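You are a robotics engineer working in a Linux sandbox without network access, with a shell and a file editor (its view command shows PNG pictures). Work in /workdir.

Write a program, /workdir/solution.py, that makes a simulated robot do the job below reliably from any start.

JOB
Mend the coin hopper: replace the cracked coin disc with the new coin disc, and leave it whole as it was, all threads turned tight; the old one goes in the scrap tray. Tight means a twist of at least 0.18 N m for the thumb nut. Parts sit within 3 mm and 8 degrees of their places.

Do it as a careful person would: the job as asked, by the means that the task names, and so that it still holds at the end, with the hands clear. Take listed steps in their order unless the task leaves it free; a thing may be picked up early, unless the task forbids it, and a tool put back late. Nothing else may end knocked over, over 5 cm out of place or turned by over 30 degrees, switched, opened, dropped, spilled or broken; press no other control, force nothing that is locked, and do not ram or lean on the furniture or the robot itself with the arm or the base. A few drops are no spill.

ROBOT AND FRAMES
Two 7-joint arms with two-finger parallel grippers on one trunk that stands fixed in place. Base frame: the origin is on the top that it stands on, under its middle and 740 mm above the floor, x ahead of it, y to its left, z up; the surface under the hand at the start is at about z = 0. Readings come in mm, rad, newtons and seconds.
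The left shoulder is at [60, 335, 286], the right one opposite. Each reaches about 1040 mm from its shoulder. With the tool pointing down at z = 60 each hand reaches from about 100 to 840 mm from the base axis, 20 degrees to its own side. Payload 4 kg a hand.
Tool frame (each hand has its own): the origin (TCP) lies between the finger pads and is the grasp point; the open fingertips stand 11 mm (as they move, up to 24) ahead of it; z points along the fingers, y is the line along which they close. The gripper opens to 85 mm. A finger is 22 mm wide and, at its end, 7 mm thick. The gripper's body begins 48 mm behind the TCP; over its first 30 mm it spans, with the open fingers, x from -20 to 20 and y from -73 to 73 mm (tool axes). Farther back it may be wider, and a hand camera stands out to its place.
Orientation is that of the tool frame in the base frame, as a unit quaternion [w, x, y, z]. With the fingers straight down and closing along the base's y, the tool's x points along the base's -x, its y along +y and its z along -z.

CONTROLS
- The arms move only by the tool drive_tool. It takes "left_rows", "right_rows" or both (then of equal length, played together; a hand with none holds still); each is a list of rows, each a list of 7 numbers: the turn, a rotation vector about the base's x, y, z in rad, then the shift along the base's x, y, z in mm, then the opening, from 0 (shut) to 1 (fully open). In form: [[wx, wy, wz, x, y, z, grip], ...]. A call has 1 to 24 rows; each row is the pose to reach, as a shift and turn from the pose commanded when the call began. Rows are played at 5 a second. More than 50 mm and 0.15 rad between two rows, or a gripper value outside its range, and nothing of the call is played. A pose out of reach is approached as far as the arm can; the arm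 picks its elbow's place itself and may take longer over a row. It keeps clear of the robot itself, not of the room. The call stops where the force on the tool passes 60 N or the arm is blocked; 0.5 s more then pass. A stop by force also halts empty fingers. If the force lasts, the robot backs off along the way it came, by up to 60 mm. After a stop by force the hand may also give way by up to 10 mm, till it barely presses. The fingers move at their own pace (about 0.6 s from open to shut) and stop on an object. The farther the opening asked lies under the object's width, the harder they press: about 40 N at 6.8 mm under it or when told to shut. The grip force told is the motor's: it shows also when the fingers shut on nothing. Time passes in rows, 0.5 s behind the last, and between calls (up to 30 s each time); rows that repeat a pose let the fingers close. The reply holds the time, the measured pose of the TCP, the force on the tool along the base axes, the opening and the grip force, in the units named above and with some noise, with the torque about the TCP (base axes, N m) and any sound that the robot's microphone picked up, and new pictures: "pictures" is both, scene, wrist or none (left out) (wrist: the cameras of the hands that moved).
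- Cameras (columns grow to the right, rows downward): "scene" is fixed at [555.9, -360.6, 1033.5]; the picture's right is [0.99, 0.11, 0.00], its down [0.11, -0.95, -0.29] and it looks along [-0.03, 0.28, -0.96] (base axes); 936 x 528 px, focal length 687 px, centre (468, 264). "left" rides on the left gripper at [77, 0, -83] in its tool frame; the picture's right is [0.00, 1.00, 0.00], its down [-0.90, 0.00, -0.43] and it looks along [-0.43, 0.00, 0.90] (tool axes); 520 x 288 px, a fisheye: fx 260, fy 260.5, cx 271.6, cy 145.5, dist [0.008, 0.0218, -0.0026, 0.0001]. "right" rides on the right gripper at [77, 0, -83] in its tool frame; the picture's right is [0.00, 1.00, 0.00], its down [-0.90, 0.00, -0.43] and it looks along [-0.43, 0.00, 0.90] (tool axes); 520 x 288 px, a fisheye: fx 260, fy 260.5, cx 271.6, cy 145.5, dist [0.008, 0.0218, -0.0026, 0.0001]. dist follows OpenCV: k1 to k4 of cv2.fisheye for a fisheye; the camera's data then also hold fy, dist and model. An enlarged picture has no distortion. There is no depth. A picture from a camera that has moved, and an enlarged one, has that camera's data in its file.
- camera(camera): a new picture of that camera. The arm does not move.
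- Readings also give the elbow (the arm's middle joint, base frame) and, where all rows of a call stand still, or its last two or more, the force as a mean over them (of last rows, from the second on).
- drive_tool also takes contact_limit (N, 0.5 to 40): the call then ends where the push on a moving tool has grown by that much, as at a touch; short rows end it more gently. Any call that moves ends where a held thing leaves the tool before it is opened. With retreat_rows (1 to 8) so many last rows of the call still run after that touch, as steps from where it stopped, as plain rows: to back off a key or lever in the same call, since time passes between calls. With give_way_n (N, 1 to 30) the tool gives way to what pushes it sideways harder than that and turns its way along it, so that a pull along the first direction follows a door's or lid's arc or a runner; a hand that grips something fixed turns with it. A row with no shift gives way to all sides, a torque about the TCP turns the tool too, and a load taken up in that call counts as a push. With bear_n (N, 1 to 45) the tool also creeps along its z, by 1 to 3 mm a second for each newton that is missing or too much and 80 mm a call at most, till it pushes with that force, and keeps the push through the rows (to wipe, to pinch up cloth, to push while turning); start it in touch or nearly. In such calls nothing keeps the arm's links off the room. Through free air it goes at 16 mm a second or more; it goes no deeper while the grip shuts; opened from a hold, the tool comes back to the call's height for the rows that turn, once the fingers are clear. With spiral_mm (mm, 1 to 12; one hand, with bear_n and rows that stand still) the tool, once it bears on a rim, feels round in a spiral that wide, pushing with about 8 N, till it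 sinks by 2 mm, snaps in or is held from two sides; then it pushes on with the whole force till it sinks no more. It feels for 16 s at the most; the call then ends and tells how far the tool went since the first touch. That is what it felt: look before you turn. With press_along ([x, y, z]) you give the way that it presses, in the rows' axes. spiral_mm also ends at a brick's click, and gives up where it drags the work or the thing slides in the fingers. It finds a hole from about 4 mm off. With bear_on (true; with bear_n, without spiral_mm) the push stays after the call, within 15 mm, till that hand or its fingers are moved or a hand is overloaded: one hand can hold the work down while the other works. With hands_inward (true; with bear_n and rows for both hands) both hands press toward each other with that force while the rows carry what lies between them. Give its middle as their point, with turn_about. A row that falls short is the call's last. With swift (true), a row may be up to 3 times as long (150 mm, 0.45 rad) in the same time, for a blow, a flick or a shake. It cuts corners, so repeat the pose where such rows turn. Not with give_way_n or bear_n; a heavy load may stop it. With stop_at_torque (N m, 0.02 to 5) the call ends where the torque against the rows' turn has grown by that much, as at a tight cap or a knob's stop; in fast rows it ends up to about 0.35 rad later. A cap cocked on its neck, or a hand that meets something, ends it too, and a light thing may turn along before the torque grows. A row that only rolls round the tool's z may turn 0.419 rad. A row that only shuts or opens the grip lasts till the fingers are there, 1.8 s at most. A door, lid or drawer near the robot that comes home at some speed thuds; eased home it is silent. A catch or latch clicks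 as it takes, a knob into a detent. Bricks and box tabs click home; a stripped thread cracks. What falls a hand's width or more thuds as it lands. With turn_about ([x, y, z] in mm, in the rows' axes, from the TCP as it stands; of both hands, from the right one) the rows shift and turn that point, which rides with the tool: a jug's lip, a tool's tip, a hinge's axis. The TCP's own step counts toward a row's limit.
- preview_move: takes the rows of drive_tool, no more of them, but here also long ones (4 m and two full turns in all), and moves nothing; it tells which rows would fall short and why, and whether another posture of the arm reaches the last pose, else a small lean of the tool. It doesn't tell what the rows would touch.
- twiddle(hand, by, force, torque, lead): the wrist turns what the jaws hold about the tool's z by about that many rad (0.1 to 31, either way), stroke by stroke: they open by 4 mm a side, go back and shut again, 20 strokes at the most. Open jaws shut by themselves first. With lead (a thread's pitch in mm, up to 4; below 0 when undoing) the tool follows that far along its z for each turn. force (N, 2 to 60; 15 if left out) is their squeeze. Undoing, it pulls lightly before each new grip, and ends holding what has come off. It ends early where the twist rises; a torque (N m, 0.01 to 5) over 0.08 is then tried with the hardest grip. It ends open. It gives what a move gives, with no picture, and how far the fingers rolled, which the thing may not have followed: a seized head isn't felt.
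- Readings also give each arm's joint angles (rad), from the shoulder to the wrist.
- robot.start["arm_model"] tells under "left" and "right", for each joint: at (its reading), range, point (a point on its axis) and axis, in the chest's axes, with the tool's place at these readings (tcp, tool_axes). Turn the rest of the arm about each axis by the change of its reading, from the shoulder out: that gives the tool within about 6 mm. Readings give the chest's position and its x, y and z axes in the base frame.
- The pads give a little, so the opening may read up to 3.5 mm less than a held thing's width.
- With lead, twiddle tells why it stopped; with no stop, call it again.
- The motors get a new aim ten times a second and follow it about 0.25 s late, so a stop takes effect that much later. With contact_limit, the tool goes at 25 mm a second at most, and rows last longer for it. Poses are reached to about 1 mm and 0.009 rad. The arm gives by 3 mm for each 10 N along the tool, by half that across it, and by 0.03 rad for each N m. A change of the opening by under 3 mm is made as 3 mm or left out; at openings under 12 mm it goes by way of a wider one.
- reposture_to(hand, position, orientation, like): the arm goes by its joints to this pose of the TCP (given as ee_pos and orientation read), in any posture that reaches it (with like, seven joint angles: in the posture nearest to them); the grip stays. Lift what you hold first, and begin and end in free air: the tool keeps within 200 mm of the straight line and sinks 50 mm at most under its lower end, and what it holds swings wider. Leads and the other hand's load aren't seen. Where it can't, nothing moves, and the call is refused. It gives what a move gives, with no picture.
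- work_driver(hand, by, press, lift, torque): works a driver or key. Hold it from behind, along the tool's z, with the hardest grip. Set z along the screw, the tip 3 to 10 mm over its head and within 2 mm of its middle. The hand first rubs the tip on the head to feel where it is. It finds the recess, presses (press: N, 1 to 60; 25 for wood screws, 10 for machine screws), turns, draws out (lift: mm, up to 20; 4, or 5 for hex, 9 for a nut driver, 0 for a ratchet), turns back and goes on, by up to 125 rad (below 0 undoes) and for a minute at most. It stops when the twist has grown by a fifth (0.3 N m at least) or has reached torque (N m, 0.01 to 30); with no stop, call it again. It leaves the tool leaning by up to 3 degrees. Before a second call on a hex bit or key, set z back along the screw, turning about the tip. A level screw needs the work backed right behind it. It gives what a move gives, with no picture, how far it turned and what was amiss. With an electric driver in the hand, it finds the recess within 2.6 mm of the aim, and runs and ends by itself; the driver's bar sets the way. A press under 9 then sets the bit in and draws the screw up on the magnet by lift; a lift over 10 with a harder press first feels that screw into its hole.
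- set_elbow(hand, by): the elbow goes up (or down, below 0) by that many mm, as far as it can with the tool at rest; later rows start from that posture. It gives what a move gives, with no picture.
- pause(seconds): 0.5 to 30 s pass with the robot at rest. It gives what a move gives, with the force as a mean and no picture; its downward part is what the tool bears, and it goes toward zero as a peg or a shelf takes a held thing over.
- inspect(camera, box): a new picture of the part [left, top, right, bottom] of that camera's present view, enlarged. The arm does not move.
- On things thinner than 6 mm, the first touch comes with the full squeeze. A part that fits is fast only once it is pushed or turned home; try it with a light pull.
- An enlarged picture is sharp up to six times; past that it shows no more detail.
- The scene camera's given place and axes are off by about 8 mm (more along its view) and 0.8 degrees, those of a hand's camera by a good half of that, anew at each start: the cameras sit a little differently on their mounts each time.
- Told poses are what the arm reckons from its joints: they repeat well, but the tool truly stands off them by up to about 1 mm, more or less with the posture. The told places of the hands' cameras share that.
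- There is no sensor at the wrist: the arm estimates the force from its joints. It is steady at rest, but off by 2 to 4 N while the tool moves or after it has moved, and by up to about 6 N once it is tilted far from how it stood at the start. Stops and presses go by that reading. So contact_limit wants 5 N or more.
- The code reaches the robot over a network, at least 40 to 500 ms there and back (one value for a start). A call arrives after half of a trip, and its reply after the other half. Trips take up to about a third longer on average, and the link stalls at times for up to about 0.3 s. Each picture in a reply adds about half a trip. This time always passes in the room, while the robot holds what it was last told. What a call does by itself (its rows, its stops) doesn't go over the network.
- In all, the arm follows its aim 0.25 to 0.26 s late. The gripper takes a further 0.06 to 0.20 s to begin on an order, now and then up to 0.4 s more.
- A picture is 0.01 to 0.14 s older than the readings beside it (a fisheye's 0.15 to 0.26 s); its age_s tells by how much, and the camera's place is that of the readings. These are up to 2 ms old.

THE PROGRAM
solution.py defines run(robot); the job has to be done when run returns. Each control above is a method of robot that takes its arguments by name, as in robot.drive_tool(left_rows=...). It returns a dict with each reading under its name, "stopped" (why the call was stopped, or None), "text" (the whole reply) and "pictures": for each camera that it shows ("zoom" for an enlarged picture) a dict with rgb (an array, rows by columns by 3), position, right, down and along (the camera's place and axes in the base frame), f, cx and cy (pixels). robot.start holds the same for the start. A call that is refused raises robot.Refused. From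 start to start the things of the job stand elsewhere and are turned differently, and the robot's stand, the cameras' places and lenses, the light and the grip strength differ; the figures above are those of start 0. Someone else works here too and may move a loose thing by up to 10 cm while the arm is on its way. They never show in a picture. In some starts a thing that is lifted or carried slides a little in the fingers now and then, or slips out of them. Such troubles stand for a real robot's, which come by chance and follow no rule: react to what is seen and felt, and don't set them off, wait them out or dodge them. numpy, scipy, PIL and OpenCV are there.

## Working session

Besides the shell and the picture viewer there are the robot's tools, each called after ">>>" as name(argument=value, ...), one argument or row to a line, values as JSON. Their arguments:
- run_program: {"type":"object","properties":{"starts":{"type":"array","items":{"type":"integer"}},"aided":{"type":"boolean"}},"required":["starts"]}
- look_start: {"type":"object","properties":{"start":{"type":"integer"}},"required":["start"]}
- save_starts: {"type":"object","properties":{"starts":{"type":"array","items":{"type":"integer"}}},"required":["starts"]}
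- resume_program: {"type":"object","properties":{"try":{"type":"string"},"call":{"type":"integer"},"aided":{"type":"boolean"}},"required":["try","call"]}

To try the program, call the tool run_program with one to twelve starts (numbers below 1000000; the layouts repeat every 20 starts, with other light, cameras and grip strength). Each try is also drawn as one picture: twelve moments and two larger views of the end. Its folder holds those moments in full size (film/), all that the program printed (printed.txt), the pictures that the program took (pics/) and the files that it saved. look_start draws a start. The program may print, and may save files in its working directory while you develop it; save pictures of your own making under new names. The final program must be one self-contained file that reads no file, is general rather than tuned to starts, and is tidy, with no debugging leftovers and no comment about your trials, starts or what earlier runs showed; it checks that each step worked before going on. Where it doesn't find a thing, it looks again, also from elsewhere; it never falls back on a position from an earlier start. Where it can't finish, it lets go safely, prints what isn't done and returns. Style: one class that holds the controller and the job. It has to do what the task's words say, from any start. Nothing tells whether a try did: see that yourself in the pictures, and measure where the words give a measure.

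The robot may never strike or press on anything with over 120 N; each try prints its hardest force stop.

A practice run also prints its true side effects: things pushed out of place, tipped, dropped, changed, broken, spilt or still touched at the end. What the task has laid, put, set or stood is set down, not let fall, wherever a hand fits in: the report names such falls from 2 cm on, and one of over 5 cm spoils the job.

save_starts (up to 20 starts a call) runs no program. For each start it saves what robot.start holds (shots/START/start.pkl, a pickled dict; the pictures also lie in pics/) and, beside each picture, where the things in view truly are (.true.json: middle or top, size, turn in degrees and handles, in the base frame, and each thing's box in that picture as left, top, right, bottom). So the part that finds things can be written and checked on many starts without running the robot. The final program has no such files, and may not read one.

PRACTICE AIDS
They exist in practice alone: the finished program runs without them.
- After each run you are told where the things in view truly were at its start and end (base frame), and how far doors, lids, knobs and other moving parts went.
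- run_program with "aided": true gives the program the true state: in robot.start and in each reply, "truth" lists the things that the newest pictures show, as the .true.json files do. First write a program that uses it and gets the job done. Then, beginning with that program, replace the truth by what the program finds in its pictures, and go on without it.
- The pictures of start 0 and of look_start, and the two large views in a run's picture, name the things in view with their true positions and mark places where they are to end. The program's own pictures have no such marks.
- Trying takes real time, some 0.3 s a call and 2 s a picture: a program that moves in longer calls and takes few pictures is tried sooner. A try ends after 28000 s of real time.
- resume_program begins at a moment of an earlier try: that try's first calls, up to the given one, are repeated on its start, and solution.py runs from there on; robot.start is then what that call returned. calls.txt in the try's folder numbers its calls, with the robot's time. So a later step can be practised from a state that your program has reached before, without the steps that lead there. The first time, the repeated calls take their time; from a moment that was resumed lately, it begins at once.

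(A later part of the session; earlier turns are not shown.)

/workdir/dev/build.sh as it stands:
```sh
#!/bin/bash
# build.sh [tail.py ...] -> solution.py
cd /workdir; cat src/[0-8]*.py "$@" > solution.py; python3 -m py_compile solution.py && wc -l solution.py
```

```bash
cd /workdir && sed -n 520,1040p src/50_job.py
```

```text
            poses = upright_poses(worker, points + (part.tips + FINGERTIP) * UP, (-1.2, 0, 1.2))
            costs = self.dip_costs(worker, poses, part.opening, [part], HOVER).reshape(-1, 3).min(1)
            away += (np.maximum(0, np.abs(radius - 490) - 120) / 40) ** 2 + np.minimum(costs, 300)
        order, posture = np.argsort(away + cramped)[:60], resting(part, arm.hold)
        places = [frame(point, math.atan2(*(point - arm.shoulder)[1::-1]) + roll) @ posture
                  for point in points[order] for roll in np.arange(-2.4, 2.5, 0.6)]
        room = distance(solids, np.array([carry(place, outline(part)) for place in places])).min(1)
        extra = np.repeat(away[order], 9) + crowding(room)
        if lean_of(posture) > 1.5:
            tilts = (lean_of(posture) - TURN / 8) * np.array([-1, 1])
            righting = [self.place_costs(taker, part, inv(grip), places)
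                        for tilt in tilts for grip in grips_from_above(part, posture, tilt)[::6]]
            extra += np.min(righting, axis=0, initial=300)
        place = self.bring_over(arm, places, 25, extra)
        self.shunned.append(drum(frame(place[:3, 3]), 20, 0, 1))
        self.set_down(arm, place)
        self.shunned.clear()

    def set_down(self, arm, place):
        part = arm.held
        self.check_hold(arm, 0.6)
        goal = place @ inv(arm.hold)
        self.slide(arm, raised(goal, 9), 12, contact_limit=9)
        if not any(self.lower(arm, raised(goal, -depth), limit) and (arm.pose - goal)[2, 3] < 3
                   for depth, limit in ((4, 6), (9, 9))):
            raise InterruptedError(f"the {part.name} doesn't come to rest where it should")
        self.release(arm)
        part.pose = place
        if not self.measure(part, arm.name, 8):
            self.find(part, arm, lost=True)

    def release(self, arm):
        part, arm.held = arm.held, None
        part.pose = arm.pose @ arm.hold
        self.set_jaws(arm, part.opening)
        self.slide(arm, raised(backed(arm.aim, 28), HOVER - 28), 22, rest=2)
        self.trim(arm)

    def descend(self, arm, goal):
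        """Bring the open fingers down round a part, feeling for anything in the way."""
        self.slide(arm, backed(goal, 28), rest=1)
        self.trim(arm)
        if self.lower(arm, goal, 8) and self.lower(arm, goal, 12):
            raise InterruptedError("the fingers met something on their way down")
        self.settle(arm, goal, 1)

    def check_grip(self, arm, part):
        if not part.width - 3 < arm.width < part.width + 3:
            raise InterruptedError(f"the fingers aren't on the {part.name} as they should be")

    def check_hold(self, arm, most_lean):
        """Measure how the held part lies in the fingers."""
        part = arm.held
        view = self.zoom(arm.name, arm.pose @ arm.hold, part, 6) or self.picture(arm.name)
        tool = view.told @ inv(arm.mount)
        freedom = (2, 2, 3, 0.03, 0.03, 0.1)
        found = fit(view, part.shape, tool @ arm.hold, freedom, 2)
        if found.share < 0.6:
            pivots = [tool @ frame((0, 0, 18)) @ motion([0, 0, 0, 0, angle, 0]) @ frame((0, 0, -18))
                      @ arm.hold for angle in np.arange(-0.6, 0.61, 0.1)]
            poses = [turned for pose in pivots for turned in turned_copies(part.shape, pose, 0.2)]
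            offsets = grid(12, 1.5)[:, [0, 2, 1]] @ tool[:3, :3].T
            found = max([found] + [fit(view, part.shape, pose, freedom, 2)
                                   for pose in search(view, part.shape, poses, offsets, 1.5)],
                        key=lambda result: result.share)
        if found.share < 0.45:
            raise InterruptedError(f"the {part.name} isn't seen in the fingers")
        before, arm.hold = arm.hold, inv(tool) @ found.pose
        if lean_of(inv(before) @ arm.hold) > most_lean:
            raise InterruptedError(f"the {part.name} has slid in the fingers")

    # ------------------------------------------------------------ troubles

    def recover(self):
        """Free the hands, and find whatever has gone astray."""
        for arm in self.arms.values():
            if arm.held is None and arm.opening < 30:
                self.set_jaws(arm, np.clip(arm.width + 8, 35, FULL_OPENING))
            if arm.pose[2, 3] < 160:
                rise = min(60, 165 - arm.pose[2, 3])
                self.slide(arm, raised(arm.pose, rise), 15, contact_limit=40)
            if arm.held is not None:
                self.set_aside(arm, self.main)
        for part in self.parts():
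            if part.lost and not self.find_on_hopper(part):
                self.find(part, self.main, lost=True)

    def find_on_hopper(self, part):
        """Look whether a part that was lost near its seat has fallen back onto it."""
        arm, away = self.main, norm((part.pose - part.seat)[:2, 3])
        if away > 130:
            return False
        if away > 20 or gap(arm.pose, part.seat) > 170:
            self.travel(arm, self.vantage(arm, part.seat[:3, 3], 110))
        for height in range(0, self.entry_height(part) + 1, 12):
            pose = frame(part.seat[:3, 3] + height * UP, yaw_of(part.pose))
            found = self.sight(part, arm.name, pose, 8, LOOSE)[1]
            if found and found.share > 0.68 and norm((found.pose - part.seat)[:2, 3]) < 5:
                part.pose, part.seated, part.lost = found.pose, True, False
                return True
        return False

    def let_go(self):
        """End safely: nothing held, and the hands lifted clear."""
        for action in (self.recover, self.recover, self.withdraw) if self.main else ():
            try:
                action()
            except (InterruptedError, RuntimeError, self.robot.Refused) as trouble:
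                print(f"Trouble: {trouble}.")

    # ------------------------------------------------------------ looking

    def picture(self, camera):
        reply = self.robot.camera(camera=camera)
        return self.view_of(camera, reply["pictures"][camera])

    def view_of(self, camera, picture):
        view = make_view(picture, self.cameras[camera].correction)
        if camera in self.arms:
            arm = self.arms[camera]
            view.hidden = finger_blocks(view.told @ inv(arm.mount), arm.width)
        return view

    def zoom(self, camera, pose, thing, margin):
        """An enlarged picture of a thing at a pose, or None if the camera can't see there."""
        lens, arm = self.cameras[camera].lens, self.arms.get(camera)
        told = arm.pose @ arm.mount if arm else lens.told
        points = carry(pose, thing.shape.edges[::3, :3])
        points = (points[:, None] + margin * np.vstack([np.eye(3), -np.eye(3)])).reshape(-1, 3)
        pixels = project(lens, points, told @ self.cameras[camera].correction)
        if inside(lens, pixels).mean() < 0.4:
            return None
        size = np.array(lens.rgb.shape[1::-1])
        box = np.r_[np.maximum(pixels.min(0) - 3, 0), np.minimum(pixels.max(0) + 4, size - 1)]
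        reply = self.robot.inspect(camera=camera, box=[int(value) for value in box])
        return self.view_of(camera, reply["pictures"]["zoom"])

    def sight(self, thing, camera, pose, reach, freedom):
        """A close look for a thing within some reach of a pose: the view and the fit, if good."""
        view = self.zoom(camera, pose, thing, reach + 3)
        if view is None:
            return None, None
        for arm in self.arms.values():
            if arm.held is not None:
                view.hidden += [placed(solid, arm.pose @ arm.hold) for solid in arm.held.bulk]
        found = locate(view, thing.shape, pose, reach, freedom)
        if freedom is TUMBLED and thing.shape.period and gap(found.pose, pose) > reach:
            found = locate(view, thing.shape, found.pose, reach, freedom)
        good = found.share > {TUMBLED: 0.58, LYING: 0.5}.get(freedom, 0.45) and found.shown > 0.25
        return view, found if good else None

    def measure(self, thing, camera, reach, freedom=LYING):
        """Set a thing's pose right by a close look; tells whether it is there."""
        if not thing.seated and not lies_flat(thing.pose):
            freedom = TUMBLED
        found = self.sight(thing, camera, thing.pose, reach, freedom)[1]
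        if found:
            thing.pose = found.pose
        return found is not None

    def spot(self, thing, camera, view, places):
        """Look for a thing among places in a wide picture, and make sure of it in close ones.

        The thing keeps the surest find that doesn't lie inside something else.
        """
        things, shape, step = self.things, thing.shape, max(3, thing.shape.step)
        reach, freedom = (14, TUMBLED) if thing.lost else (9, ROUGH)
        others = self.solids([thing, things.bowl]) if thing.lost else bulk_of(things.leaflet)
        places = coloured_places(view, thing, places, [things.leaflet, things.tray, *self.parts()])
        places = in_sight(view, places, others)
        poses = turned_copies(shape, frame(yaw=0 if thing.pose is None else yaw_of(thing.pose)))
        for guess in search(view, shape, poses, places, step, 3, 40):
            close, found = self.sight(thing, camera, guess, reach, freedom)
            if not found or found.share < max(thing.sureness, 0.62 * (thing is things.hopper)):
                continue
            floor = lowest(shape, found.pose) if thing.lost and camera != "scene" else guess[2, 3]
            if floor < 8:
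                floor = TRAY_FLOOR if thing.lost and self.over_tray(found.pose) else 0
            pose = grounded(close, shape, found.pose, floor)
            if distance(others, carry(pose, shape.height / 2 * UP)) > 8 - shape.radius / 3:
                thing.pose, thing.seen_by, thing.sureness = pose, camera, found.share
                if found.share > SURE or not thing.lost:
                    return

    def spot_leaflet(self, views):
        """Look for the leaflet on either side of the hopper, and trust the best view of it."""
        leaflet, shape = self.things.leaflet, self.things.leaflet.shape
        sides = [turned_copies(shape, self.things.hopper.pose @ frame((0, y, 0), yaw), 0.4)
                 for y, yaw in ((170, 0), (-170, TURN / 2))]
        fits = [(fit(view, shape, pose, ROUGH, 7), camera) for camera, view in views.items()
                for poses in sides for pose in search(view, shape, poses, grid(200, 5), 5)]
        best, camera = max(fits, key=lambda entry: entry[0].share ** 2 * entry[0].shown)
        if best.share > 0.55 and best.shown > 0.3:
            leaflet.pose, leaflet.seen_by = grounded(views[camera], shape, best.pose), camera
        return leaflet.pose is not None

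    def bench_places(self, thing):
        """Where a thing could lie: beside all that is known or, if it is lost, on the hopper."""
        offsets = grid(750, 3)
        offsets[(np.abs(offsets[:, :2]) < BODY[:2]).all(1), 2] = BODY[2] + 6 if thing.lost else 0
        places, skip = self.on_bench(offsets, 0), [thing, self.things.bowl, *self.assembly()[1:]]
        if thing is self.things.tray:
            skip += self.parts()
        return places[distance(self.solids(skip), places + 12 * UP) > 6]

    def on_bench(self, offsets, margin):
        within = (offsets[:, :2] > BENCH[0] + margin) & (offsets[:, :2] < BENCH[1] - margin)
        return carry(self.things.hopper.pose, offsets[within.all(1)])

    def find(self, thing, arm, lost=False):
        """Search the bench for a thing: from where the hand is, from the scene, then from above.

        A lost thing is easily mistaken, so an unsure find counts only after further looks.
        """
        hopper, thing.lost, thing.sureness = self.things.hopper, lost, 0
        places = self.bench_places(thing)
        posts = self.on_bench(grid(500, 220), 120)
        last = (hopper.pose if thing.pose is None else thing.pose)[:3, 3] * (1, 1, 0)
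        posts = [None, last, *posts[np.argsort(norm(posts - last, axis=1))]]
        for number, post in enumerate(posts):
            if post is not None:
                pose = self.vantage(arm, post, 240)
                if pose is None:
                    continue
                self.travel(arm, pose, 0 if arm.held else FULL_OPENING)
            for camera in (arm.name, "scene") if number < 4 else (arm.name,):
                self.spot(thing, camera, self.picture(camera), places)
                if thing.sureness > lost * SURE * 0.9 ** number:
                    thing.lost = False
                    return
        raise RuntimeError(f"the {thing.name} can't be found")

    def vantage(self, arm, point, height, rolls=np.arange(-2.4, 2.5, 0.8), aside=0):
        """A pose from which the hand camera has a good view of a point, if there is one."""
        points = [point + offset + UP * height * share
                  for offset in grid(200, 40) for share in (1, 0.8, 1.25)]
        poses = upright_poses(arm, points, rolls)
        seen = np.array([carry(inv(pose), point) for pose in poses])
        ahead, across = ((seen[:, :2] - (77, 0)) / (seen[:, 2:] + 83)).T
        costs = ((ahead + 0.3) / 0.22) ** 2 + ((across - aside) / 0.2) ** 2 \
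            + 8 * np.abs(seen[:, 2] / height - 1) + self.costs(arm, poses, FULL_OPENING)
        costs[(ahead > -0.08) | (ahead < -0.95) | (np.abs(across) > 0.85)] = np.inf
        number = self.cheapest(arm, poses, costs, FULL_OPENING)
        return None if number is None else poses[number]

    def calibrate(self, arm, thing):
        """Find how the hand camera truly sits, from views of a thing with the hand rolled round."""
        camera, sightings = self.cameras[arm.name], []
        way = -1 if self.coordinates(arm)[3] < 0 else 1
        views = ((2.2, 1.0, 0.15), (0.75, 0.65, -0.15), (-0.75, 1.0, -0.15), (-2.2, 0.65, 0.15))
        for roll, share, aside in views:
            pose = self.vantage(arm, thing.pose[:3, 3] + UP * thing.shape.height * 0.7, 170 * share,
                                way * roll + np.array([0, -0.35, 0.35]), aside)
            if pose is None:
                continue
            self.travel(arm, pose, FULL_OPENING)
            view, found = self.sight(thing, arm.name, thing.pose, 16 if sightings else 50, LOOSE)
            if found:
                sightings.append((view.told, inv(view.pose) @ found.pose))
                camera.correction, thing.pose, misfit = solve_hand_eye(
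                    sightings, thing.pose, thing.shape)
        if len(sightings) < 2 or misfit > 6:
            raise InterruptedError(f"the views of the {thing.name} are too few or don't agree")
        arm.calibrated = True

    # ------------------------------------------------------------ keeping clear

    def parts(self):
        return [thing for thing in vars(self.things).values() if thing.width]

    def assembly(self):
        return [self.things.hopper] + [part for part in self.parts() if part.seated]

    def other(self, arm):
        return self.arms["left" if arm.name == "right" else "right"]

    def solids(self, skip=()):
        """All that stands on the bench, but for what is skipped or held."""
        skip = [thing.name for thing in (*skip, *(arm.held for arm in self.arms.values())) if thing]
        solids = self.trunk + [solid for thing in vars(self.things).values()
                               if thing.name not in skip for solid in bulk_of(thing)]
        if self.things.leaflet.pose is not None:
            wall = self.things.hopper.pose @ frame((0, BENCH[1, 1], 0))
            solids.append(block(wall, (-1500, 0, 0), (1500, 500, 1000)))
        return solids

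    def arm_solids(self, arm):
        wrist = carry(arm.pose, (0, 0, -HAND))
        return [rod(arm.shoulder, arm.elbow, 52), rod(arm.elbow, wrist, 52)] \
            + [block(arm.pose, ball[:3], ball[:3], ball[3]) for ball in hand_balls(arm.width)]

    def clearance(self, arm, poses, solids, opening, swings=(-0.5, 0.5), load=()):
        """The room round each ball of arm, hand and load; fingers and load need less of it."""
        middles, radii = body_balls(arm, poses, opening, swings, load)
        room = distance([solid for solid in solids if solid is not arm.column], middles) - radii
        return np.where(radii > 20, np.minimum(room, middles[..., 2] - radii + 10), 1.6 * room)

    def costs(self, arm, poses, opening=36, swings=(-0.5, 0.5), skip=()):
        """How awkward poses are: cramped, near the end of the reach or far rolled."""
        reach = reach_left(arm, poses)
        costs = np.full(len(poses), np.inf)
        if (reach > 0).any():
            poses = poses[reach > 0]
            room = self.clearance(arm, poses, self.solids(skip), opening, swings).min(1)
            rolls = coordinates_of(arm, poses)[:, 3]
            costs[reach > 0] = np.where(room > 2, (np.maximum(0, 45 - room) / 9) ** 2, np.inf) \
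                + (np.maximum(0, 45 - reach[reach > 0]) / 18) ** 2 + (rolls / 2) ** 2
        return costs

    def cheapest(self, arm, poses, costs, opening):
        """The number of the cheapest pose, if any; a tight way adds to it and to those like it."""
        tolls, tried = np.zeros(len(poses)), {}
        for _ in range(12):
            number = np.argmin(costs + tolls)
            if number in tried or not np.isfinite(costs[number] + tolls[number]):
                break
            route = self.route(arm, poses[number], opening)
            toll = (max(0, route.lack - 4) / 4) ** 2 if route else np.inf
            tolls[alike(poses, poses[number], 65)] = toll
            tried[number] = costs[number] + tolls[number]
        return min((number for number in tried if np.isfinite(tried[number])), key=tried.get,
                   default=None)

    def park(self, arm, busy=()):
        """Lift an arm out of the way of the other's work on the hopper and at other poses."""
        things = self.things
        places = [thing.pose[:3, 3] * (1, 1, 0) + 150 * UP
                  for thing in (things.first_nut, things.second_nut, things.new, things.tray)
                  if thing.pose is not None]
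        self.unwind(arm)
        self.go_aloft(arm, [*upright_poses(self.other(arm), places, [0]), *busy])

    def go_aloft(self, arm, busy):
        """Lift a hand to a place near by that is clear of the other arm at some poses."""
        other = self.other(arm)
        work = body_balls(other, np.array(busy), 60, (-0.9, 0.9))[0].reshape(-1, 3)
        roll = np.clip(self.coordinates(arm)[3], -2.6, 2.6)
        poses = poses_at(arm, np.array([(bearing, FOREARM + 80, PARKED, roll, 0, 0)
                                        for bearing in np.arange(-1.5, 1.55, 0.1)]))
        middles = body_balls(arm, poses, arm.opening, (0,))[0]
        apart = norm(middles[:, :, None] - work, axis=-1).min((1, 2))
        costs = self.costs(arm, poses, arm.opening, (-0.15, 0.15)) \
            + (np.maximum(0, 300 - apart) / 40) ** 2 \
            + norm(poses[:, :3, 3] - arm.pose[:3, 3], axis=1) / 200
        self.raise_elbow(arm, 25)
        for pose in poses[costs.argsort()][:np.isfinite(costs).sum()]:
            route = self.route(arm, pose, arm.opening, self.arm_solids(other))
            if route:
                self.take_route(arm, route, arm.opening)
                return self.raise_elbow(arm, 25)
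        raise InterruptedError(f"the {arm.name} arm can't make way")

    def unwind(self, arm):
        """Turn the joints of a shoulder back if they have gone round."""
        if arm.joints[1] > 0 and abs(arm.joints[2]) < 2.2:
            return
        self.go_aloft(arm, [self.other(arm).pose])
        bearing, _, _, roll = self.coordinates(arm)[:4] * arm.side
        self.read(self.robot.reposture_to(
            hand=arm.name, position=arm.pose[:3, 3].tolist(),
            orientation=np.roll(Rotation.from_matrix(arm.pose[:3, :3]).as_quat(), 1).tolist(),
            like=[float(bearing), 0.25, 0, 1.3, 0, 1.6, float(roll)]))
        arm.aim = arm.pose

    def draw_in(self, arm, roll):
        """Lift a hand and draw it in towards its shoulder, which is safe on an unknown bench."""
        now = self.coordinates(arm)
        high = np.array([now[0], min(now[1], 540), PARKED, *now[3:]])
        self.follow(arm, leg_poses(arm, now, high))
        self.follow(arm, leg_poses(arm, high, np.array([now[0], 320, PARKED, roll, 0, 0])), rest=2)

    # ------------------------------------------------------------ moving

    def coordinates(self, arm):
        """The hand's present coordinates; the last joint tells how far round it has rolled."""
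        now = coordinates_of(arm, arm.pose[None])[0]
        joint = arm.joints[6] * arm.side
        now[3] = joint + wrap(now[3] - joint)
        return now

    def travel(self, arm, goal, opening=None):
        """Go to a pose through free air, once the other arm is out of the way."""
        if goal is None:
            raise InterruptedError("there is no place for the hand")
        self.unwind(arm)
        other, opening = self.other(arm), arm.opening if opening is None else opening
        room = self.clearance(arm, np.array([goal, raised(goal, 100)]), self.arm_solids(other), 60)
        if other.pose[2, 3] < PARKED - 50 or room.min() < 50:
            self.park(other, [goal])
        route = self.route(arm, goal, opening, self.arm_solids(other))
        barred = None if route else self.route(arm, goal, opening)
        if barred:
            self.park(other, [goal, *np.vstack(barred.legs)[::3]])
            route = self.route(arm, goal, opening, self.arm_solids(other))
        if not route:
            raise InterruptedError("there is no clear way for the arm")
        self.take_route(arm, route, opening)

    def take_route(self, arm, route, opening):
        """Follow a route; the jaws open only on its last leg."""
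        arm.opening = min(opening, arm.opening)
        for leg in route.legs[:-1]:
            self.follow(arm, leg, route.most_roll)
        arm.opening = opening
        self.follow(arm, route.legs[-1], route.most_roll, rest=2)

    def route(self, arm, goal, opening, obstacles=()):
        """The lowest way with room enough, or else the one that lacks the least, if any.

        Carrying a part over the leaflet counts as a lack too: no hand gets in behind the page.
        """
        solids, opening = [*self.solids(), *obstacles], max(arm.width, opening)
        load = carry(arm.hold, outline(arm.held)) if arm.held else ()

        def room(poses, swing):
            return np.c_[self.clearance(arm, poses, solids, opening, (-swing, swing), load),
                         20 * reach_left(arm, poses) + 30].min(0)

        ends = np.array([arm.pose, goal])
        needed, wanted = np.minimum(2, room(ends, 0.1) - 5), np.minimum(25, room(ends, 0.5) - 2)
        best = None
        for corners in ways(self.coordinates(arm), coordinates_of(arm, goal[None])[0]):
            legs = [leg_poses(arm, *pair) for pair in zip(corners, corners[1:])
                    if np.abs(np.subtract(*pair) * (400, 1, 1, 100, 100, 100)).max() > 0.3]
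            poses = np.vstack([[arm.pose], *legs, [goal]])
            poses = np.vstack([poses, (poses[1:] + poses[:-1]) / 2])
            lack, track = (wanted - room(poses, 0.5)).max(), poses[:, :3, 3] * (1, 1, 0)
            if arm.held and distance(bulk_of(self.things.leaflet), track).min() < 5:
                lack = max(lack, 0) + 14
            if (not best or lack < best.lack - 3) and (room(poses, 0.1) > needed).all():
                roomy = (room(poses, 1.1) > wanted).all()
                best = Record(legs=legs or [[goal]], most_roll=1.4 if roomy else 0.55, lack=lack)
                if lack < 0:
                    break
        return best

    def follow(self, arm, poses, most_roll=0.55, rest=0):
        """Pass through poses, raising the elbow again wherever rolling the hand has swung it."""
        batch = []
        for number, pose in enumerate(poses, 1):
            batch.append(pose)
            rolled = wrap(coordinates_of(arm, pose[None])[0, 3] - self.coordinates(arm)[3])
            if number == len(poses) or len(batch) == 20 or abs(rolled) > most_roll:
                self.play(arm, batch + [pose] * rest * (number == len(poses)))
                self.raise_elbow(arm)
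                self.trim(arm)
                batch = []

    def raise_elbow(self, arm, slack=60):
        """Bring the elbow back to the top of its circle, where it has swung aside."""
        for _ in range(3):
            (angle, radius), before = elbow_swing(arm), arm.elbow
            if abs(angle) * radius > slack:
                self.read(self.robot.set_elbow(hand=arm.name, by=300))
            if norm(arm.elbow - before) < 5:
                return

    def slide(self, arm, goal, step=42, rest=0, **options):
        """Go straight to a pose."""
        count = math.ceil(max(gap(arm.aim, goal) / step, norm(turn_between(arm.aim, goal)) / 0.13))
        count = min(max(count, 1), 24 - rest)
        poses = between(arm.aim, goal, np.arange(1, count + 1) / count)
        return self.play(arm, poses + [goal] * rest, **options)

    def lower(self, arm, goal, limit):
        """Go down to a pose by feel; tells whether something has held the hand up."""
        stopped = self.slide(arm, goal, 4, contact_limit=limit)["stopped"]
        if not stopped and (arm.pose - goal)[2, 3] < 1.8:
            return False
        self.ease(arm)
        return True

    def ease(self, arm):
        """Take the push off a hand that is held up."""
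        if (arm.pose - arm.aim)[2, 3] > 1:
            self.play(arm, [raised(arm.aim, (arm.pose - arm.aim)[2, 3] - 0.3)])

    def settle(self, arm, goal, tolerance):
        """Go to a pose close by, and correct what the arm falls short."""
        for _ in range(4):
            if gap(arm.pose, goal) > tolerance or norm(turn_between(arm.pose, goal)) > 0.015:
                self.slide(arm, goal, 12, rest=1)
                self.trim(arm)

    def trim(self, arm):
        """In free air, count a part of what the hand is off its aim as lasting."""
        arm.aim = between(arm.aim, arm.pose, [0.4])[0]

    def set_jaws(self, arm, opening):
        arm.opening = opening
        self.play(arm, [arm.aim])

    def play(self, arm, poses, **options):
        """Pass through poses, and notice a lost part or a stop that wasn't asked for."""
        rows = [[*turn_between(arm.aim, pose), *(pose - arm.aim)[:3, 3], arm.opening / FULL_OPENING]
                for pose in poses]
        reply = self.read(self.robot.drive_tool(**{f"{arm.name}_rows": np.array(rows).tolist()},
                                                **options))
        self.snapped |= "snap" in str(reply.get("heard"))
        short = "out of reach" in reply["text"]
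        arm.aim = arm.pose if reply["stopped"] or short or "bear_n" in options else poses[-1]
        part = arm.held
        if part is not None and arm.width < max(2, part.width - 8):
            arm.held, part.pose, part.seated, part.lost = None, arm.pose @ arm.hold, False, True
            raise InterruptedError(f"the {part.name} slipped out of the fingers")
        if (short or reply["stopped"]) and not options:
            raise InterruptedError(reply["stopped"] or f"the {arm.name} arm falls short")
        return reply

    def read(self, reply):
        for name, arm in self.arms.items():
            w, x, y, z = reply[f"{name}_orientation"]
            turn = Rotation.from_quat([x, y, z, w]).as_rotvec()
            arm.pose = motion([*reply[f"{name}_ee_pos"], *turn])
            arm.width, arm.torque = reply[f"{name}_grip_width"], reply[f"{name}_torque"]
            arm.joints, arm.elbow = reply[f"{name}_joint angles"], np.array(reply[f"{name}_elbow"])
        return reply


def run(robot):
    HopperRepair(robot).run()
```

```bash
cd /workdir && bash dev/build.sh && cat dev/t_grips.py && cat dev/exer.py && cat dev/drops.py && cat dev/tail.py && ls runs | tail -5 && ls runs/*053* | head -30
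```

```text
1905 solution.py
__name__='x'
exec(open('/workdir/dev/mock.py').read())
import io,contextlib,collections
class Stop(Exception): pass
res=collections.defaultdict(list); bad=[]
for n in eval(sys.argv[1]):
    R=Mock(n); R.check=False; J=Sim(R)
    def mover(title):
        if title.startswith('fit the spindle'): raise Stop
    R.mover=mover
    with contextlib.redirect_stdout(io.StringIO()):
        try: J.run()
        except Stop: pass
    T=J.things; rng=np.random.default_rng(n); J.withdraw()
    for k in range(18):
        part=(T.first_nut,T.second_nut,T.first_nut,T.second_nut,T.first_nut,T.cap)[k%6]; home=part.pose
        u=np.clip(rng.uniform(-.3,1.3),0,1); p=(home[:3,3]*u+part.seat[:3,3]*(1-u))*(1,1,0)
        lean=(0,TURN/4,TURN/2)[k//6]; sol=J.solids([part]); a=rng.uniform(0,TURN); d=np.array([math.cos(a),math.sin(a),0]); r=part.shape.radius
        while distance(sol,p+(0,0,12))<r: p=p+d
        for _ in range(int(rng.exponential(90 if k//6==1 else 45))):
            if distance(sol,p+d+(0,0,12))<r or not len(J.on_bench(carry(inv(T.hopper.pose),p)[None],10)): break
            p=p+d
        P=frame(p,a+rng.normal(0,.5))@motion([0,0,0,lean,0,0])@frame((0,0,-part.shape.height/2)); P=raised(P,-lowest(part.shape,P))
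        part.pose=P; arm,g=J.choose_grip(part,J.arms.values(),TILTS,()); res[k//6].append(arm is not None)
        if arm is None: bad.append(f"{n%20}{part.kind[0]}{k//6}{carry(inv(T.hopper.pose),p)[:2].round().astype(int).tolist()}{min((t for t in vars(T).values() if t is not part),key=lambda t:distance(bulk_of(t),p+(0,0,12))).kind[:4]}{distance(sol,p+(0,0,12))-r:.0f}".replace(' ',''))
        part.pose=home
print({k:(sum(v),len(v)) for k,v in res.items()},*bad)

# ======================= EXERCISE (experiments only) =======================
_resting = resting; _force = [None]
def resting(part, hold):
    if _force[0] is None: return _resting(part, hold)
    pose = frame(-(DOWN @ hold)[:3, 3]) @ DOWN @ hold; lean = _force[0]
    pose = swung(pose, math.cos(lean) * UP + math.sin(lean) * unit(pose[:3, 2] * (1, 1, 0)))
    return raised(pose, -lowest(part.shape, pose))
_attempt = HopperRepair.attempt
def attempt(self, title, step, arguments):
    _attempt(self, title, step, arguments)
    if title in ('take off the first thumb nut', 'take off the spindle cap'):
        part = arguments[0]; q = TURN / 8
        for tilts, lean in (((q, -q), 2 * q), ((RESCUE,), None), ((3 * q, -3 * q), 4 * q), (tuple(np.radians([160, -160])), None)):
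            def one():
                _force[0] = None
                arm = self.take(part, [self.main], tilts)
                L('>>> EXER', part.name, np.degrees(tilts), lean, arm and arm.width, math.degrees(lean_of(part.pose)))
                if arm:
                    _force[0] = lean
                    try: self.set_aside(arm, arm)
                    finally: _force[0] = None
            _attempt(self, 'exercise', one, ())
HopperRepair.attempt = attempt

# ======================= DROP INJECTION (experiments only) =======================
_play = HopperRepair.play
_D = Record(rng=None, part=None, left=None, count={})
DROP_P = dict(nut=0.6, cap=0.35, disc=0.35, stirrer=0.15, bowl=0)
def play(self, arm, poses, **options):
    D = _D
    if D.rng is None: D.rng = np.random.default_rng(int(abs(self.robot.start['left_ee_pos'][0] * 10)))
    part = arm.held
    if part is not D.part:
        D.part, D.left = part, None
        if part is not None and D.count.get((part.name, part.seated), 0) < 1 and D.rng.random() < DROP_P[part.kind]:
            D.left = int(D.rng.integers(2, 13))
    free = part is not None and not part.seated and not options and gap(poses[-1], arm.aim) > 8
    if free and D.left is not None:
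        if D.left >= len(poses): D.left -= len(poses)
        else:
            k = D.left; D.left = None; key = (part.name, False); D.count[key] = D.count.get(key, 0) + 0.5
            rows = [[*turn_between(arm.aim, p), *(p - arm.aim)[:3, 3], (0 if i < k - 1 else part.width + 8) / 85] for i, p in enumerate(poses[:k + 2])]
            _r = self.read(self.robot.drive_tool(**{f"{arm.name}_rows": np.array(rows).tolist()})); arm.aim = arm.pose if _r['stopped'] else poses[:k + 2][-1]
            self.robot.pause(seconds=2)
            for cam in ('scene', arm.name):
                self.robot.camera(camera=cam)
                L('   DROP', part.name, cam, 'from', carry(inv(self.things.hopper.pose), (arm.pose @ arm.hold)[:3, 3]).round(), 'to',
                  [(carry(inv(self.things.hopper.pose), t['centre']).round(), t['tilt']) for t in self.robot.truth if t['name'] == NAMES.get(part.name, part.name) and 'centre' in t])
            return _play(self, arm, [arm.aim])
    return _play(self, arm, poses, **options)
HopperRepair.play = play


# ======================= DEBUG TAIL =======================
import builtins, time, traceback, sys, os
np.set_printoptions(precision=1, suppress=True, linewidth=220)
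_log = open('log.txt', 'w')
def L(*a): builtins.print(*a, file=_log, flush=True)
def print(*a):
    L('>>>', *a)
    if not str(a[0]).startswith('Done'): builtins.print(*a)
NAMES = {'new coin disc': 'coin disc', 'bowl': 'hopper bowl', 'hopper': 'hopper bowl', 'first thumb nut': 'thumb nut', 'second thumb nut': 'thumb nut', 'leaflet': 'coin hopper leaflet'}
class Proxy:
    def __init__(s, robot):
        s.r = robot; s.start = robot.start; s.Refused = robot.Refused; s.n = 0; s.truth = robot.start.get('truth') or []; s.t = 0; s.pics = 0
    def __getattr__(s, name):
        def call(**k):
            r = getattr(s.r, name)(**k); s.n += 1
            if r.get('truth'): s.truth = r['truth']
            s.t = r.get('t', s.t)
            st = '/'.join([f.name for f in traceback.extract_stack()[:-1] if f.name not in ('run', 'attempt', 'drive', 'play', 'wrapped', '<module>', '<genexpr>', '<listcomp>')][-3:])
            if name in ('camera', 'inspect'):
                s.pics += 1; L(s.n, name, k, st, 'pic', s.pics); return r
            h = 'left' if 'left_rows' in k or k.get('hand') == 'left' or (name == 'pause' and s.job.main.name == 'left') else 'right'
            rows = k.get(h + '_rows'); A = s.job.arms[h]
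            ex = [l for l in r['text'].split('\n') if not l.startswith(('left', 'right', 'chest', 't:', 'stopped', 'truth'))]
            w, x, y, z = r[h + '_orientation']; P = motion([*r[h + '_ee_pos'], *Rotation.from_quat([x, y, z, w]).as_rotvec()])
            B = Record(shoulder=A.shoulder, pose=P, elbow=np.array(r[h + '_elbow'])); c = coordinates_of(B, P[None])[0]
            err = (P[:3, 3] - A.aim[:3, 3] - rows[-1][3:6]) if rows else ''
            L(s.n, f'{s.t:.0f}s', h[0], st, len(rows) if rows else name, {a: b for a, b in k.items() if 'rows' not in a and a != 'hand'} or '', P[:3, 3], f'r{c[3]:.2f} l{norm(c[4:]):.2f} sw{elbow_swing(B)[0]:.2f} j{r[h + "_joint angles"][0]:.1f},{r[h + "_joint angles"][1]:.1f},{r[h + "_joint angles"][2]:.1f}', 'e', err,
              'F', r[h + '_wrist_force'], 'Tz', r[h + '_torque'][2], 'w', r[h + '_grip_width'], 'g', r[h + '_grasp_force'], 'STOP ' + r['stopped'][:260] if r['stopped'] else '', *[e[:200] for e in ex if not e.startswith('stops so')])
            if 'heard' in r['text']: L('   HEARD', repr(r.get('heard')))
            return r
        return call
def _truth(job, thing, pose):
    c = [t for t in job.robot.truth if t['name'] == NAMES.get(thing.name, thing.name) and 'centre' in t]
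    if not c: return ''
    mid = carry(pose, (0, 0, thing.shape.height / 2 if thing.kind != 'hopper' else 81))
    t = min(c, key=lambda t: norm(mid - t['centre']))
    return f"err {mid - t['centre']} yaw {math.degrees(wrap(yaw_of(pose) - math.radians(t['yaw']), thing.shape.period or 1e-9)):.1f} tilt {t['tilt']}"
_fit = fit; _best = [0, 0]
def fit(*a, **k):
    r = _fit(*a, **k)
    if r.share > _best[0]: _best[:] = r.share, r.shown
    return r
def _wrap(name):
    f = getattr(HopperRepair, name)
    def wrapped(self, *a, **k):
        _best[:] = 0, 0; t = time.process_time()
        try: r = f(self, *a, **k)
        finally:
            if name == 'check_hold' and a[0].held:
                A = a[0]; L('   HOLD', A.held.name, f'share {_best[0]:.2f}/{_best[1]:.2f}', A.hold[:3, 3], f'lean {math.degrees(lean_of(A.pose @ A.hold)):.1f}', _truth(self, A.held, A.pose @ A.hold))
        if name == 'sight':
            L('   SIGHT', a[0].name, f'share {_best[0]:.2f}/{_best[1]:.2f} cpu {time.process_time() - t:.1f}', *((r[1].pose[:3, 3], f'{math.degrees(yaw_of(r[1].pose)):.1f} lean {math.degrees(lean_of(r[1].pose)):.1f}', _truth(self, a[0], r[1].pose)) if r[1] else ('NONE',)))
        if name == 'spot_leaflet': L('   LEAFLET', r, _best, r and self.things.leaflet.pose[:2, 3], [t['centre'] for t in self.robot.truth if 'leaflet' in t['name']])
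        if name == 'bears_twist': L('   TWIST', r)
        if name == 'calibrate': C = self.cameras[a[0].name].correction; L('   CAL', C[:3, 3], np.degrees(turn_between(ORIGIN, C)), a[1].pose[:3, 3], _truth(self, a[1], a[1].pose))
        return r
    setattr(HopperRepair, name, wrapped)
for _n in ('sight', 'check_hold', 'spot_leaflet', 'bears_twist', 'calibrate'): _wrap(_n)
def run(robot):
    p = Proxy(robot); p.job = HopperRepair(p)
    try: p.job.run()
    except Exception: L(traceback.format_exc()); raise
    builtins.print(f't {p.t:.0f} calls {p.n} pics {p.pics} cpu {time.process_time():.0f} main {p.job.main.name}')
053_start335
053_start338
053_start346
053_start359
053_start373
runs/053_start322:
calls.txt
film
film.png
log.txt
pics
printed.txt
solution.py

runs/053_start323:
calls.txt
film
film.png
log.txt
pics
printed.txt
solution.py

runs/053_start324:
calls.txt
film
film.png
log.txt
pics
printed.txt
solution.py

runs/053_start325:
calls.txt
film
```

```bash
cd /workdir && cat dev/tile.py; cat runs/053_start322/printed.txt; grep -n "slipped\|SIGHT second\|>>>" runs/053_start322/log.txt | cut -c1-200 | head -40; ls runs/053_start322/pics | grep png | head -60 | tr '\n' ' '
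```

```text
import sys,glob
from PIL import Image
# tile.py run:num ...
L=[a.split(':') for a in sys.argv[1:]]
L=[(r,int(n)) for r,ns in L for n in ns.split(',')]
W=Image.new('RGB',(1260,(len(L)+2)//3*280))
for i,(r,n) in enumerate(L):
    f=[g for g in sorted(glob.glob(f'/workdir/runs/{r}/pics/*.png'),key=lambda g:int(g.split('/')[-1].split('_')[0])) if '/000_' not in g][n-1:n]
    if not f: print('none',r,n); continue
    im=Image.open(f[0]); s=min(420/im.size[0],280/im.size[1]); W.paste(im.resize((int(im.size[0]*s),int(im.size[1]*s))),(i%3*420,i//3*280))
W.save('/workdir/v.png')
Trouble: the second thumb nut slipped out of the fingers.
Stopped: the second thumb nut is out of reach. Not done: fit the second thumb nut; clear the hands
t 853 calls 365 pics 71 cpu 101 main right
7:>>> Done: find the hopper.
33:>>> Done: calibrate the hand camera.
34:>>> Done: find the new disc and the tray.
79:>>> Done: take off the first thumb nut.
84:   SIGHT second thumb nut share 0.99/0.62 cpu 0.3 [311.9 -20.3  57. ] -0.1 lean 0.2 err [-0.1 -0.3 -1.5] yaw 0.0 tilt 0
118:>>> Trouble: the second thumb nut slipped out of the fingers.
122:   SIGHT second thumb nut share 0.22/0.62 cpu 0.3 NONE
124:   SIGHT second thumb nut share 0.24/0.62 cpu 0.3 NONE
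127:   SIGHT second thumb nut share 0.79/0.89 cpu 7.1 [344.6 -38.5  74.1] 142.9 lean 179.3 err [ 0.7 -0.6 -1.4] yaw 0.0 tilt 180
135:   SIGHT second thumb nut share 0.58/0.62 cpu 7.0 NONE
136:>>> Done: take off the second thumb nut.
165:   SIGHT second thumb nut share 0.56/1.20 cpu 7.3 NONE
168:   SIGHT second thumb nut share 0.82/1.18 cpu 7.6 [ 339.1 -212.7   21.3] 142.9 lean 179.7 err [-0.9  1.4 -0.2] yaw 0.0 tilt 180
169:>>> Done: take off the bowl.
194:>>> Done: take off the spindle cap.
215:>>> Done: take off the stirrer.
246:>>> Done: lay the cracked disc in the scrap tray.
268:>>> Done: fit the new coin disc.
293:>>> Done: fit the stirrer.
320:>>> Done: fit the spindle cap.
353:>>> Done: fit the bowl.
414:>>> Done: fit the first thumb nut.
422:   SIGHT second thumb nut share 0.01/0.78 cpu 6.3 NONE
425:   SIGHT second thumb nut share 0.61/1.21 cpu 6.6 [346.8 -38.   64.9] 142.9 lean 138.8 err [ 1.1 -5.  -8.5] yaw -0.0 tilt 180
431:   SIGHT second thumb nut share 0.58/0.89 cpu 6.4 NONE
436:   SIGHT second thumb nut share 0.58/0.89 cpu 6.2 NONE
441:   SIGHT second thumb nut share 0.59/0.89 cpu 6.2 [342.6 -37.5  72.7] 142.9 lean 178.4 err [-0.6  0.7 -2.8] yaw -0.0 tilt 180
443:>>> Stopped: the second thumb nut is out of reach. Not done: fit the second thumb nut; clear the hands
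000_left.png 000_right.png 000_scene.png 001_scene.png 002_left.png 003_right.png 004_zoom.png 005_scene.png 006_zoom.png 007_zoom.png 015_zoom.png 018_zoom.png 020_zoom.png 027_zoom.png 031_zoom.png 078_zoom.png 084_zoom.png 088_zoom.png 133_zoom.png 134_zoom.png 135_right.png 136_zoom.png 137_scene.png 142_right.png 143_zoom.png 146_zoom.png 152_zoom.png 156_zoom.png 162_zoom.png 170_zoom.png 171_right.png 172_zoom.png 178_zoom.png 184_zoom.png 188_zoom.png 193_zoom.png 195_zoom.png 201_zoom.png 205_zoom.png 210_zoom.png 214_zoom.png 221_zoom.png 226_zoom.png 228_zoom.png 234_zoom.png 235_zoom.png 238_zoom.png 246_zoom.png 255_zoom.png 259_zoom.png 267_zoom.png 277_zoom.png 279_zoom.png 286_zoom.png 300_zoom.png 304_zoom.png 317_zoom.png 321_zoom.png 330_zoom.png 333_zoom.png 
```

```bash
cd /workdir && python3 -c "
from PIL import Image
fs=['015_zoom','136_zoom','143_zoom','172_zoom','162_zoom','152_zoom']
W=Image.new('RGB',(1500,700))
for i,f in enumerate(fs):
    im=Image.open(f'runs/053_start322/pics/{f}.png'); s=min(500/im.size[0],350/im.size[1]); W.paste(im.resize((int(im.size[0]*s),int(im.size[1]*s))),(i%3*500,i//3*350))
W.save('v.png')"; sed -n 1,200p dev/mock.py
```

```text
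exec(open('/workdir/dev/dl.py').read())
import traceback
def trunk_solids(): return mast_solids()+[rod((x,y,0),(x,y,z),50) for x,y,z in SHOULDER.values()]
class Refused(Exception): pass
def world_of(s):
    T=truth0(s); g=lambda n:[t for t in T if t['name']==n]
    P=lambda t,z:frame((*t.get('centre',t.get('top'))[:2],z),math.radians(t['yaw']))
    W={}
    H=P(g('hopper bowl')[0],0)
    L=g('coin hopper leaflet')[0]; L=P(L,0)@frame((0,-96,0))
    if carry(inv(H),L[:3,3])[1]<0: H=H@frame(yaw=math.pi)
    W['hopper']=H; W['leaflet']=L
    TR={13:(19,-157),15:(79,-120),19:(224,-189)}
    tr=g('scrap'); W['scrap tray']=P(tr[0],0) if tr else frame((*TR[s%20],0))
    W['new coin disc']=P(g('coin disc')[0],0)
    for n,k,x in (('cracked coin disc','disc',0),('stirrer','stirrer',0),('spindle cap','cap',0),('bowl','bowl',0),('first thumb nut','nut',88),('second thumb nut','nut',-88)):
        W[n]=H@frame((x,0,SEAT[k]))
    return W
class Mock:
    Refused=Refused
    def __init__(s,n,seed=None):
        s.start=pickle.load(open(f'/workdir/shots/{n if os.path.exists("/workdir/shots/%d"%n) else n%20}/start.pkl','rb')); s.W=world_of(n); s.t=0; s.calls=0; s.pics=0
        s.unfit={}; s.A={}; s.log=[]; s.warn=[]; s.things={t.name:t for t in vars(make_things()).values()}
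        for a in SHOULDER:
            w,x,y,z=s.start[a+'_orientation']
            s.A[a]=Record(name=a,shoulder=np.array(SHOULDER[a],float),pose=motion([*s.start[a+'_ee_pos'],*Rotation.from_quat([x,y,z,w]).as_rotvec()]),width=85,held=None,hold=None,roll=s.start[a+'_joint angles'][6]*(1 if a=='right' else -1),tz=0,swing=0)
        s.thread={'first thumb nut':0,'second thumb nut':0}; s.minroom={}; s.minreach=(1e3,); s.trace=[]
    def reply(s,stopped=None,text=''):
        r={'stopped':stopped,'text':text,'t':s.t,'pictures':{}}; s.calls+=1; s.t+=0.3
        for a,A in s.A.items():
            q=Rotation.from_matrix(A.pose[:3,:3]).as_quat()
            _,m,u,sd=elbow_circle(A,A.pose[None])
            r.update({a+'_ee_pos':list(A.pose[:3,3]),a+'_orientation':[q[3],*q[:3]],a+'_grip_width':A.width,a+'_torque':[0,0,A.tz],a+'_wrist_force':[0,0,0],a+'_joint angles':[0,.5,0,0,0,0]+[A.roll*(1 if a=='right' else -1)],a+'_elbow':list((m+u*math.cos(A.swing)+sd*math.sin(A.swing))[0])})
        return r
    def pause(s,seconds): s.t+=seconds; return s.reply()
    def reposture_to(s,**k): s.t+=5; return s.reply()
    def set_elbow(s,hand,by): s.t+=1.5; s.A[hand].swing=s.A[hand].swing*.5; return s.reply()
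    def support(s,name,pose):
        k=s.things[name].kind; H=s.W['hopper']; p=carry(inv(H),pose[:3,3])
        if k=='nut':
            if min(norm(p[:2]-(x,0)) for x in (88,-88))<3: return 64
        elif norm(p[:2])<3: return SEAT[k]
        if np.abs(carry(inv(s.W['scrap tray']),pose[:3,3])[:2]).max()<60: return 4
        return 0
    def drive_tool(s,left_rows=None,right_rows=None,**o):
        A=s.A['left' if left_rows else 'right']; rows=np.array(left_rows or right_rows)
        assert 1<=len(rows)<=24,len(rows)
        P0=A.pose.copy(); prev=P0; stopped=None; text=''; s.t+=0.5
        for r in rows:
            P=motion([0,0,0,*r[:3]])@P0; P[:3,3]=P0[:3,3]+r[3:6]
            d=gap(P,prev); w=turn_between(prev,P); pure=norm(np.cross(w,P[:3,2]))<0.01
            assert d<=50 and norm(w)<=(0.419 if pure else 0.15),(d,w)
            s.t+=max(.2,d/25 if 'contact_limit' in o else 0)
            op=r[6]*85
            if A.held and op>s.things[A.held].width+1:
                n=A.held; A.held=None; A.tz=0
                drop=s.W[n][2,3]-s.support(n,s.W[n])
                if drop>3 and s.thread.get(n,99)>6: s.warn.append(f'drop {n} {drop:.0f}')
            if not A.held:
                for n,t in s.things.items():
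                    if t.width and op<t.width-1<A.width:
                        tip=carry(inv(s.W[n])@A.pose,(0,0,24))
                        if abs(norm(tip[:2])-t.aside)<(12 if abs(A.pose[2,2])<.99 else 4) and abs(tip[2]-t.tips)<(9 if abs(A.pose[2,2])<.99 or t.kind=='nut' else 5) and not (n in('cracked coin disc','new coin disc','stirrer') and any(o_ is not n and norm(s.W[o_][:2,3]-s.W[n][:2,3])<3 and 0<s.W[o_][2,3]-s.W[n][2,3]<20 and o_!='bowl' for o_ in s.W)):
                            A.held=n; A.hold=inv(A.pose)@s.W[n]; break
            A.width=s.things[A.held].width if A.held else op
            if A.held:
                n=A.held; Q=P@A.hold
                if n in s.thread and s.support(n,s.W[n])==64 and s.W[n][2,3]<=64.5 and (s.thread[n]<6 or w[2]<-.01):
                    s.thread[n]=min(s.thread[n],6)+w[2]/TURN
                    if s.thread[n]<=0: s.thread[n]=0; A.tz=0.45 if op<5 else 0.25
                    s.W[n][2,3]=58+min(6,s.thread[n])
                    if P[2,3]-prev[2,3]>1 and abs(w[2])<.01 and s.thread[n]<6:
                        stopped='force'; 
                        if 'contact_limit' not in o: s.warn.append('pull on nut')
                    A.hold=inv(P)@s.W[n]
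                else:
                    z=s.support(n,Q)
                    if Q[2,3]<z-1e-6 and P[2,3]<prev[2,3]:
                        if 'contact_limit' not in o and Q[2,3]<z-1: s.warn.append(f'ram {n} {Q[2,3]-z:.1f}')
                        P=raised(P,z-Q[2,3]); stopped='force' if o else None
                        if n=='spindle cap' and o.get('contact_limit',0)>13: text='heard: snap'
                    s.W[n]=P@A.hold
            A.pose=P; prev=P
            c=coordinates_of(A,P[None])[0]; dr=wrap(c[3]-A.roll); A.roll+=dr; A.swing=np.clip(A.swing+.5*dr,-1.35,1.35)
            if abs(A.roll)>3.05: s.warn.append(f'roll {A.roll:.2f} {A.name} call {s.calls}')
            rl=reach_left(A,P[None])[0]; s.minreach=min(s.minreach,(round(rl),s.calls,A.name))
            B=s.A['left' if A.name=='right' else 'right']
            mb,rb=body_balls(B,B.pose[None],B.width,(0,))
            sol=trunk_solids()+[placed(b,s.W[n]) for n,t in s.things.items() for b in t.bulk if n in('leaflet',)]+[block(ORIGIN,m,m,r_) for m,r_ in zip(mb[0],rb)] if s.check else []
            if sol:
                m,r_=body_balls(A,P[None],A.width,(A.swing,A.swing) if abs(A.swing)<.3 else (-abs(A.swing),abs(A.swing)))
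                for key,so in (('trunk',sol[:4]+[sol[5 if A.name=='left' else 4]]),('leaf',sol[6:8]+[block(s.W['hopper'],(-700,455,0),(700,500,900))]),('arm',sol[8:])):
                    d_=(distance(so,m)-r_)[0]; s.minroom[key]=min(s.minroom.get(key,(1e3,)),(round(d_.min()),s.calls,A.name[0],int(d_.argmin()),round(float(A.swing),1)))
            s.trace.append((s.calls,A.name,P[:3,3].copy(),A.roll))
            if stopped: break
        r=s.reply(stopped,text)
        if o.get('bear_n',0)>25 and not A.held: r['heard']='snap'
        return r
    check=True
class Sim(HopperRepair):
    def cam(self,camera):
        v=Record(**vars(self.cameras[camera].lens))
        if camera in self.arms: v.told=self.arms[camera].pose@self.arms[camera].mount
        v.pose=v.told; return v
    def picture(self,camera): self.robot.pics+=1; self.robot.t+=.4; return self.cam(camera)
    def shown(self,thing,camera):
        v=self.cam(camera); P=self.robot.W[thing.name]; pts=carry(P,thing.shape.edges[::5,:3])
        ok=inside(v,project(v,pts))&(carry(inv(v.pose),pts)[:,2]>0)
        if camera=='scene':
            for a in self.arms.values():
                rays=pts[:,None]+(v.pose[:3,3]-pts)[:,None]*np.linspace(0,.8,30)[:,None]
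                ok&=distance(self.arm_solids(a),rays).min(1)>0
        else:
            a=self.arms[camera]; rays=pts[:,None]+(v.pose[:3,3]-pts)[:,None]*np.linspace(0,.9,40)[:,None]
            ok&=distance(finger_blocks(a.pose,a.width),rays).min(1)>0
        return ok.mean()
    def spot(self,thing,camera,view,places):
        if self.shown(thing,camera)>.5:
            thing.pose,thing.seen_by,thing.sureness=self.robot.W[thing.name].copy(),camera,1; return True
        return False
    def spot_leaflet(self,views):
        self.things.leaflet.pose,self.things.leaflet.seen_by=self.robot.W['leaflet'],'scene'; return True
    def sight(self,thing,camera,pose,reach,freedom=LYING):
        P=self.robot.W[thing.name].copy(); self.robot.pics+=1; self.robot.t+=.4
        sh=self.shown(thing,camera)
        if thing.shape.period: P=P@frame(yaw=round(wrap(yaw_of(pose)-yaw_of(P))/thing.shape.period)*thing.shape.period)
        else: P=P@frame(yaw=wrap(yaw_of(pose)-yaw_of(P)))
        if sh<.5: self.robot.warn.append(f'view {thing.name} {sh:.2f}')
        return self.cam(camera),Record(pose=P,share=1,shown=sh) if sh>.3 and norm((P-pose)[:2,3])<reach+2 else None
    def unfitness(self,arm):
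        c=super().unfitness(arm); self.robot.unfit[arm.name[0]]=round(float(c),1)
        return c-float(os.environ.get('BIAS_'+arm.name[0].upper(),0))
    def check_hold(self,arm,most_lean): self.robot.pics+=1; self.robot.t+=.4
    def attempt(self,title,step,arguments):
        t=time.process_time(); c=self.robot.calls; t0=self.robot.t
        if self.robot.mover: self.robot.mover(title)
        super().attempt(title,step,arguments)
        self.robot.log.append((title,round(time.process_time()-t,1),self.robot.calls-c,round(self.robot.t-t0)))
    def set_down(self,arm,place):
        self.robot.log.append(('   down',arm.name,arm.held.name,place[:2,3].round(),round(math.degrees(lean_of(arm.pose@DOWN)))))
        super().set_down(arm,place)
    def park(self,arm,*busy):
        super().park(arm,*busy); self.robot.log.append(('park',self.robot.calls,arm.name,arm.pose[:3,3].round(),self.coordinates(arm)[[0,1,3]].round(1)))
    def travel(self,arm,goal,opening=None):
        try: super().travel(arm,goal,opening)
        except InterruptedError:
            if '-d' in sys.argv:
                print([f.name for f in traceback.extract_stack()[-5:]],arm.name,arm.held and arm.held.name,self.coordinates(arm),coordinates_of(arm,goal[None]),arm.pose[:3,3],goal[:3,3])
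                P=np.array([arm.pose,goal]); print(reach_left(arm,P)); print(self.clearance(arm,P,self.solids()+self.arm_solids(self.other(arm)),36).round())
                print({t.name:t.pose[:2,3] for t in vars(self.things).values()}); sys.argv.remove('-d')
            raise
Mock.mover=None
if __name__=='__main__':
    import io,contextlib
    verbose='-v' in sys.argv
    for n in [int(a) for a in sys.argv[1:] if a.isdigit()]:
        R=Mock(n); J=Sim(R); out=io.StringIO(); t=time.process_time()
        if '-m' in sys.argv:
            rng=np.random.default_rng(n)
            def mover(title):
                for key,name in (('fit the new','new coin disc'),('lay the','scrap tray'),('fit the stirrer','stirrer'),('fit the bowl','bowl'),('fit the first','first thumb nut')):
                    if title.startswith(key) and rng.random()<.5:
                        for _ in range(50):
                            a=rng.uniform(0,TURN); P=frame(rng.uniform(40,100)*np.array([math.cos(a),math.sin(a),0]))@R.W[name]@frame(yaw=rng.uniform(-.5,.5))
                            sol=trunk_solids()+[placed(b,R.W[m]) for m,t_ in R.things.items() if m!=name for b in t_.bulk]+[drum(R.W['scrap tray'],60,0,30)]*(name!='scrap tray')
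                            if distance(sol,carry(P,outline(R.things[name]))).min()>12: R.W[name]=P; R.log.append(('   moved',name,P[:2,3].round())); break
            R.mover=mover
        with contextlib.redirect_stdout(out):
            try: J.run()
            except Exception: print(traceback.format_exc())
        print(f'== {n} {J.main and J.main.name} {list(R.unfit.values())} t {R.t:.0f} cpu {time.process_time()-t:.0f}',*[f'{k}{v}'.replace("'","").replace(" ","") for k,v in R.minroom.items() if v[0]<40],'reach',R.minreach[0] if R.minreach[0]>-2 else R.minreach,'parks',[str(l[3][:2]) for l in R.log if l[0]=='park'],*R.warn[:6],flush=True)
        print('\n'.join(l for l in out.getvalue().split('\n') if l and not l.startswith('Done')))
        for l in R.log:
            if verbose or '-p' in sys.argv and l[0]=='park' or l[0].startswith('   ') and (l[0]=='   moved' or l[1]!=J.main.name or l[4]>25): print('  ',*l)
```

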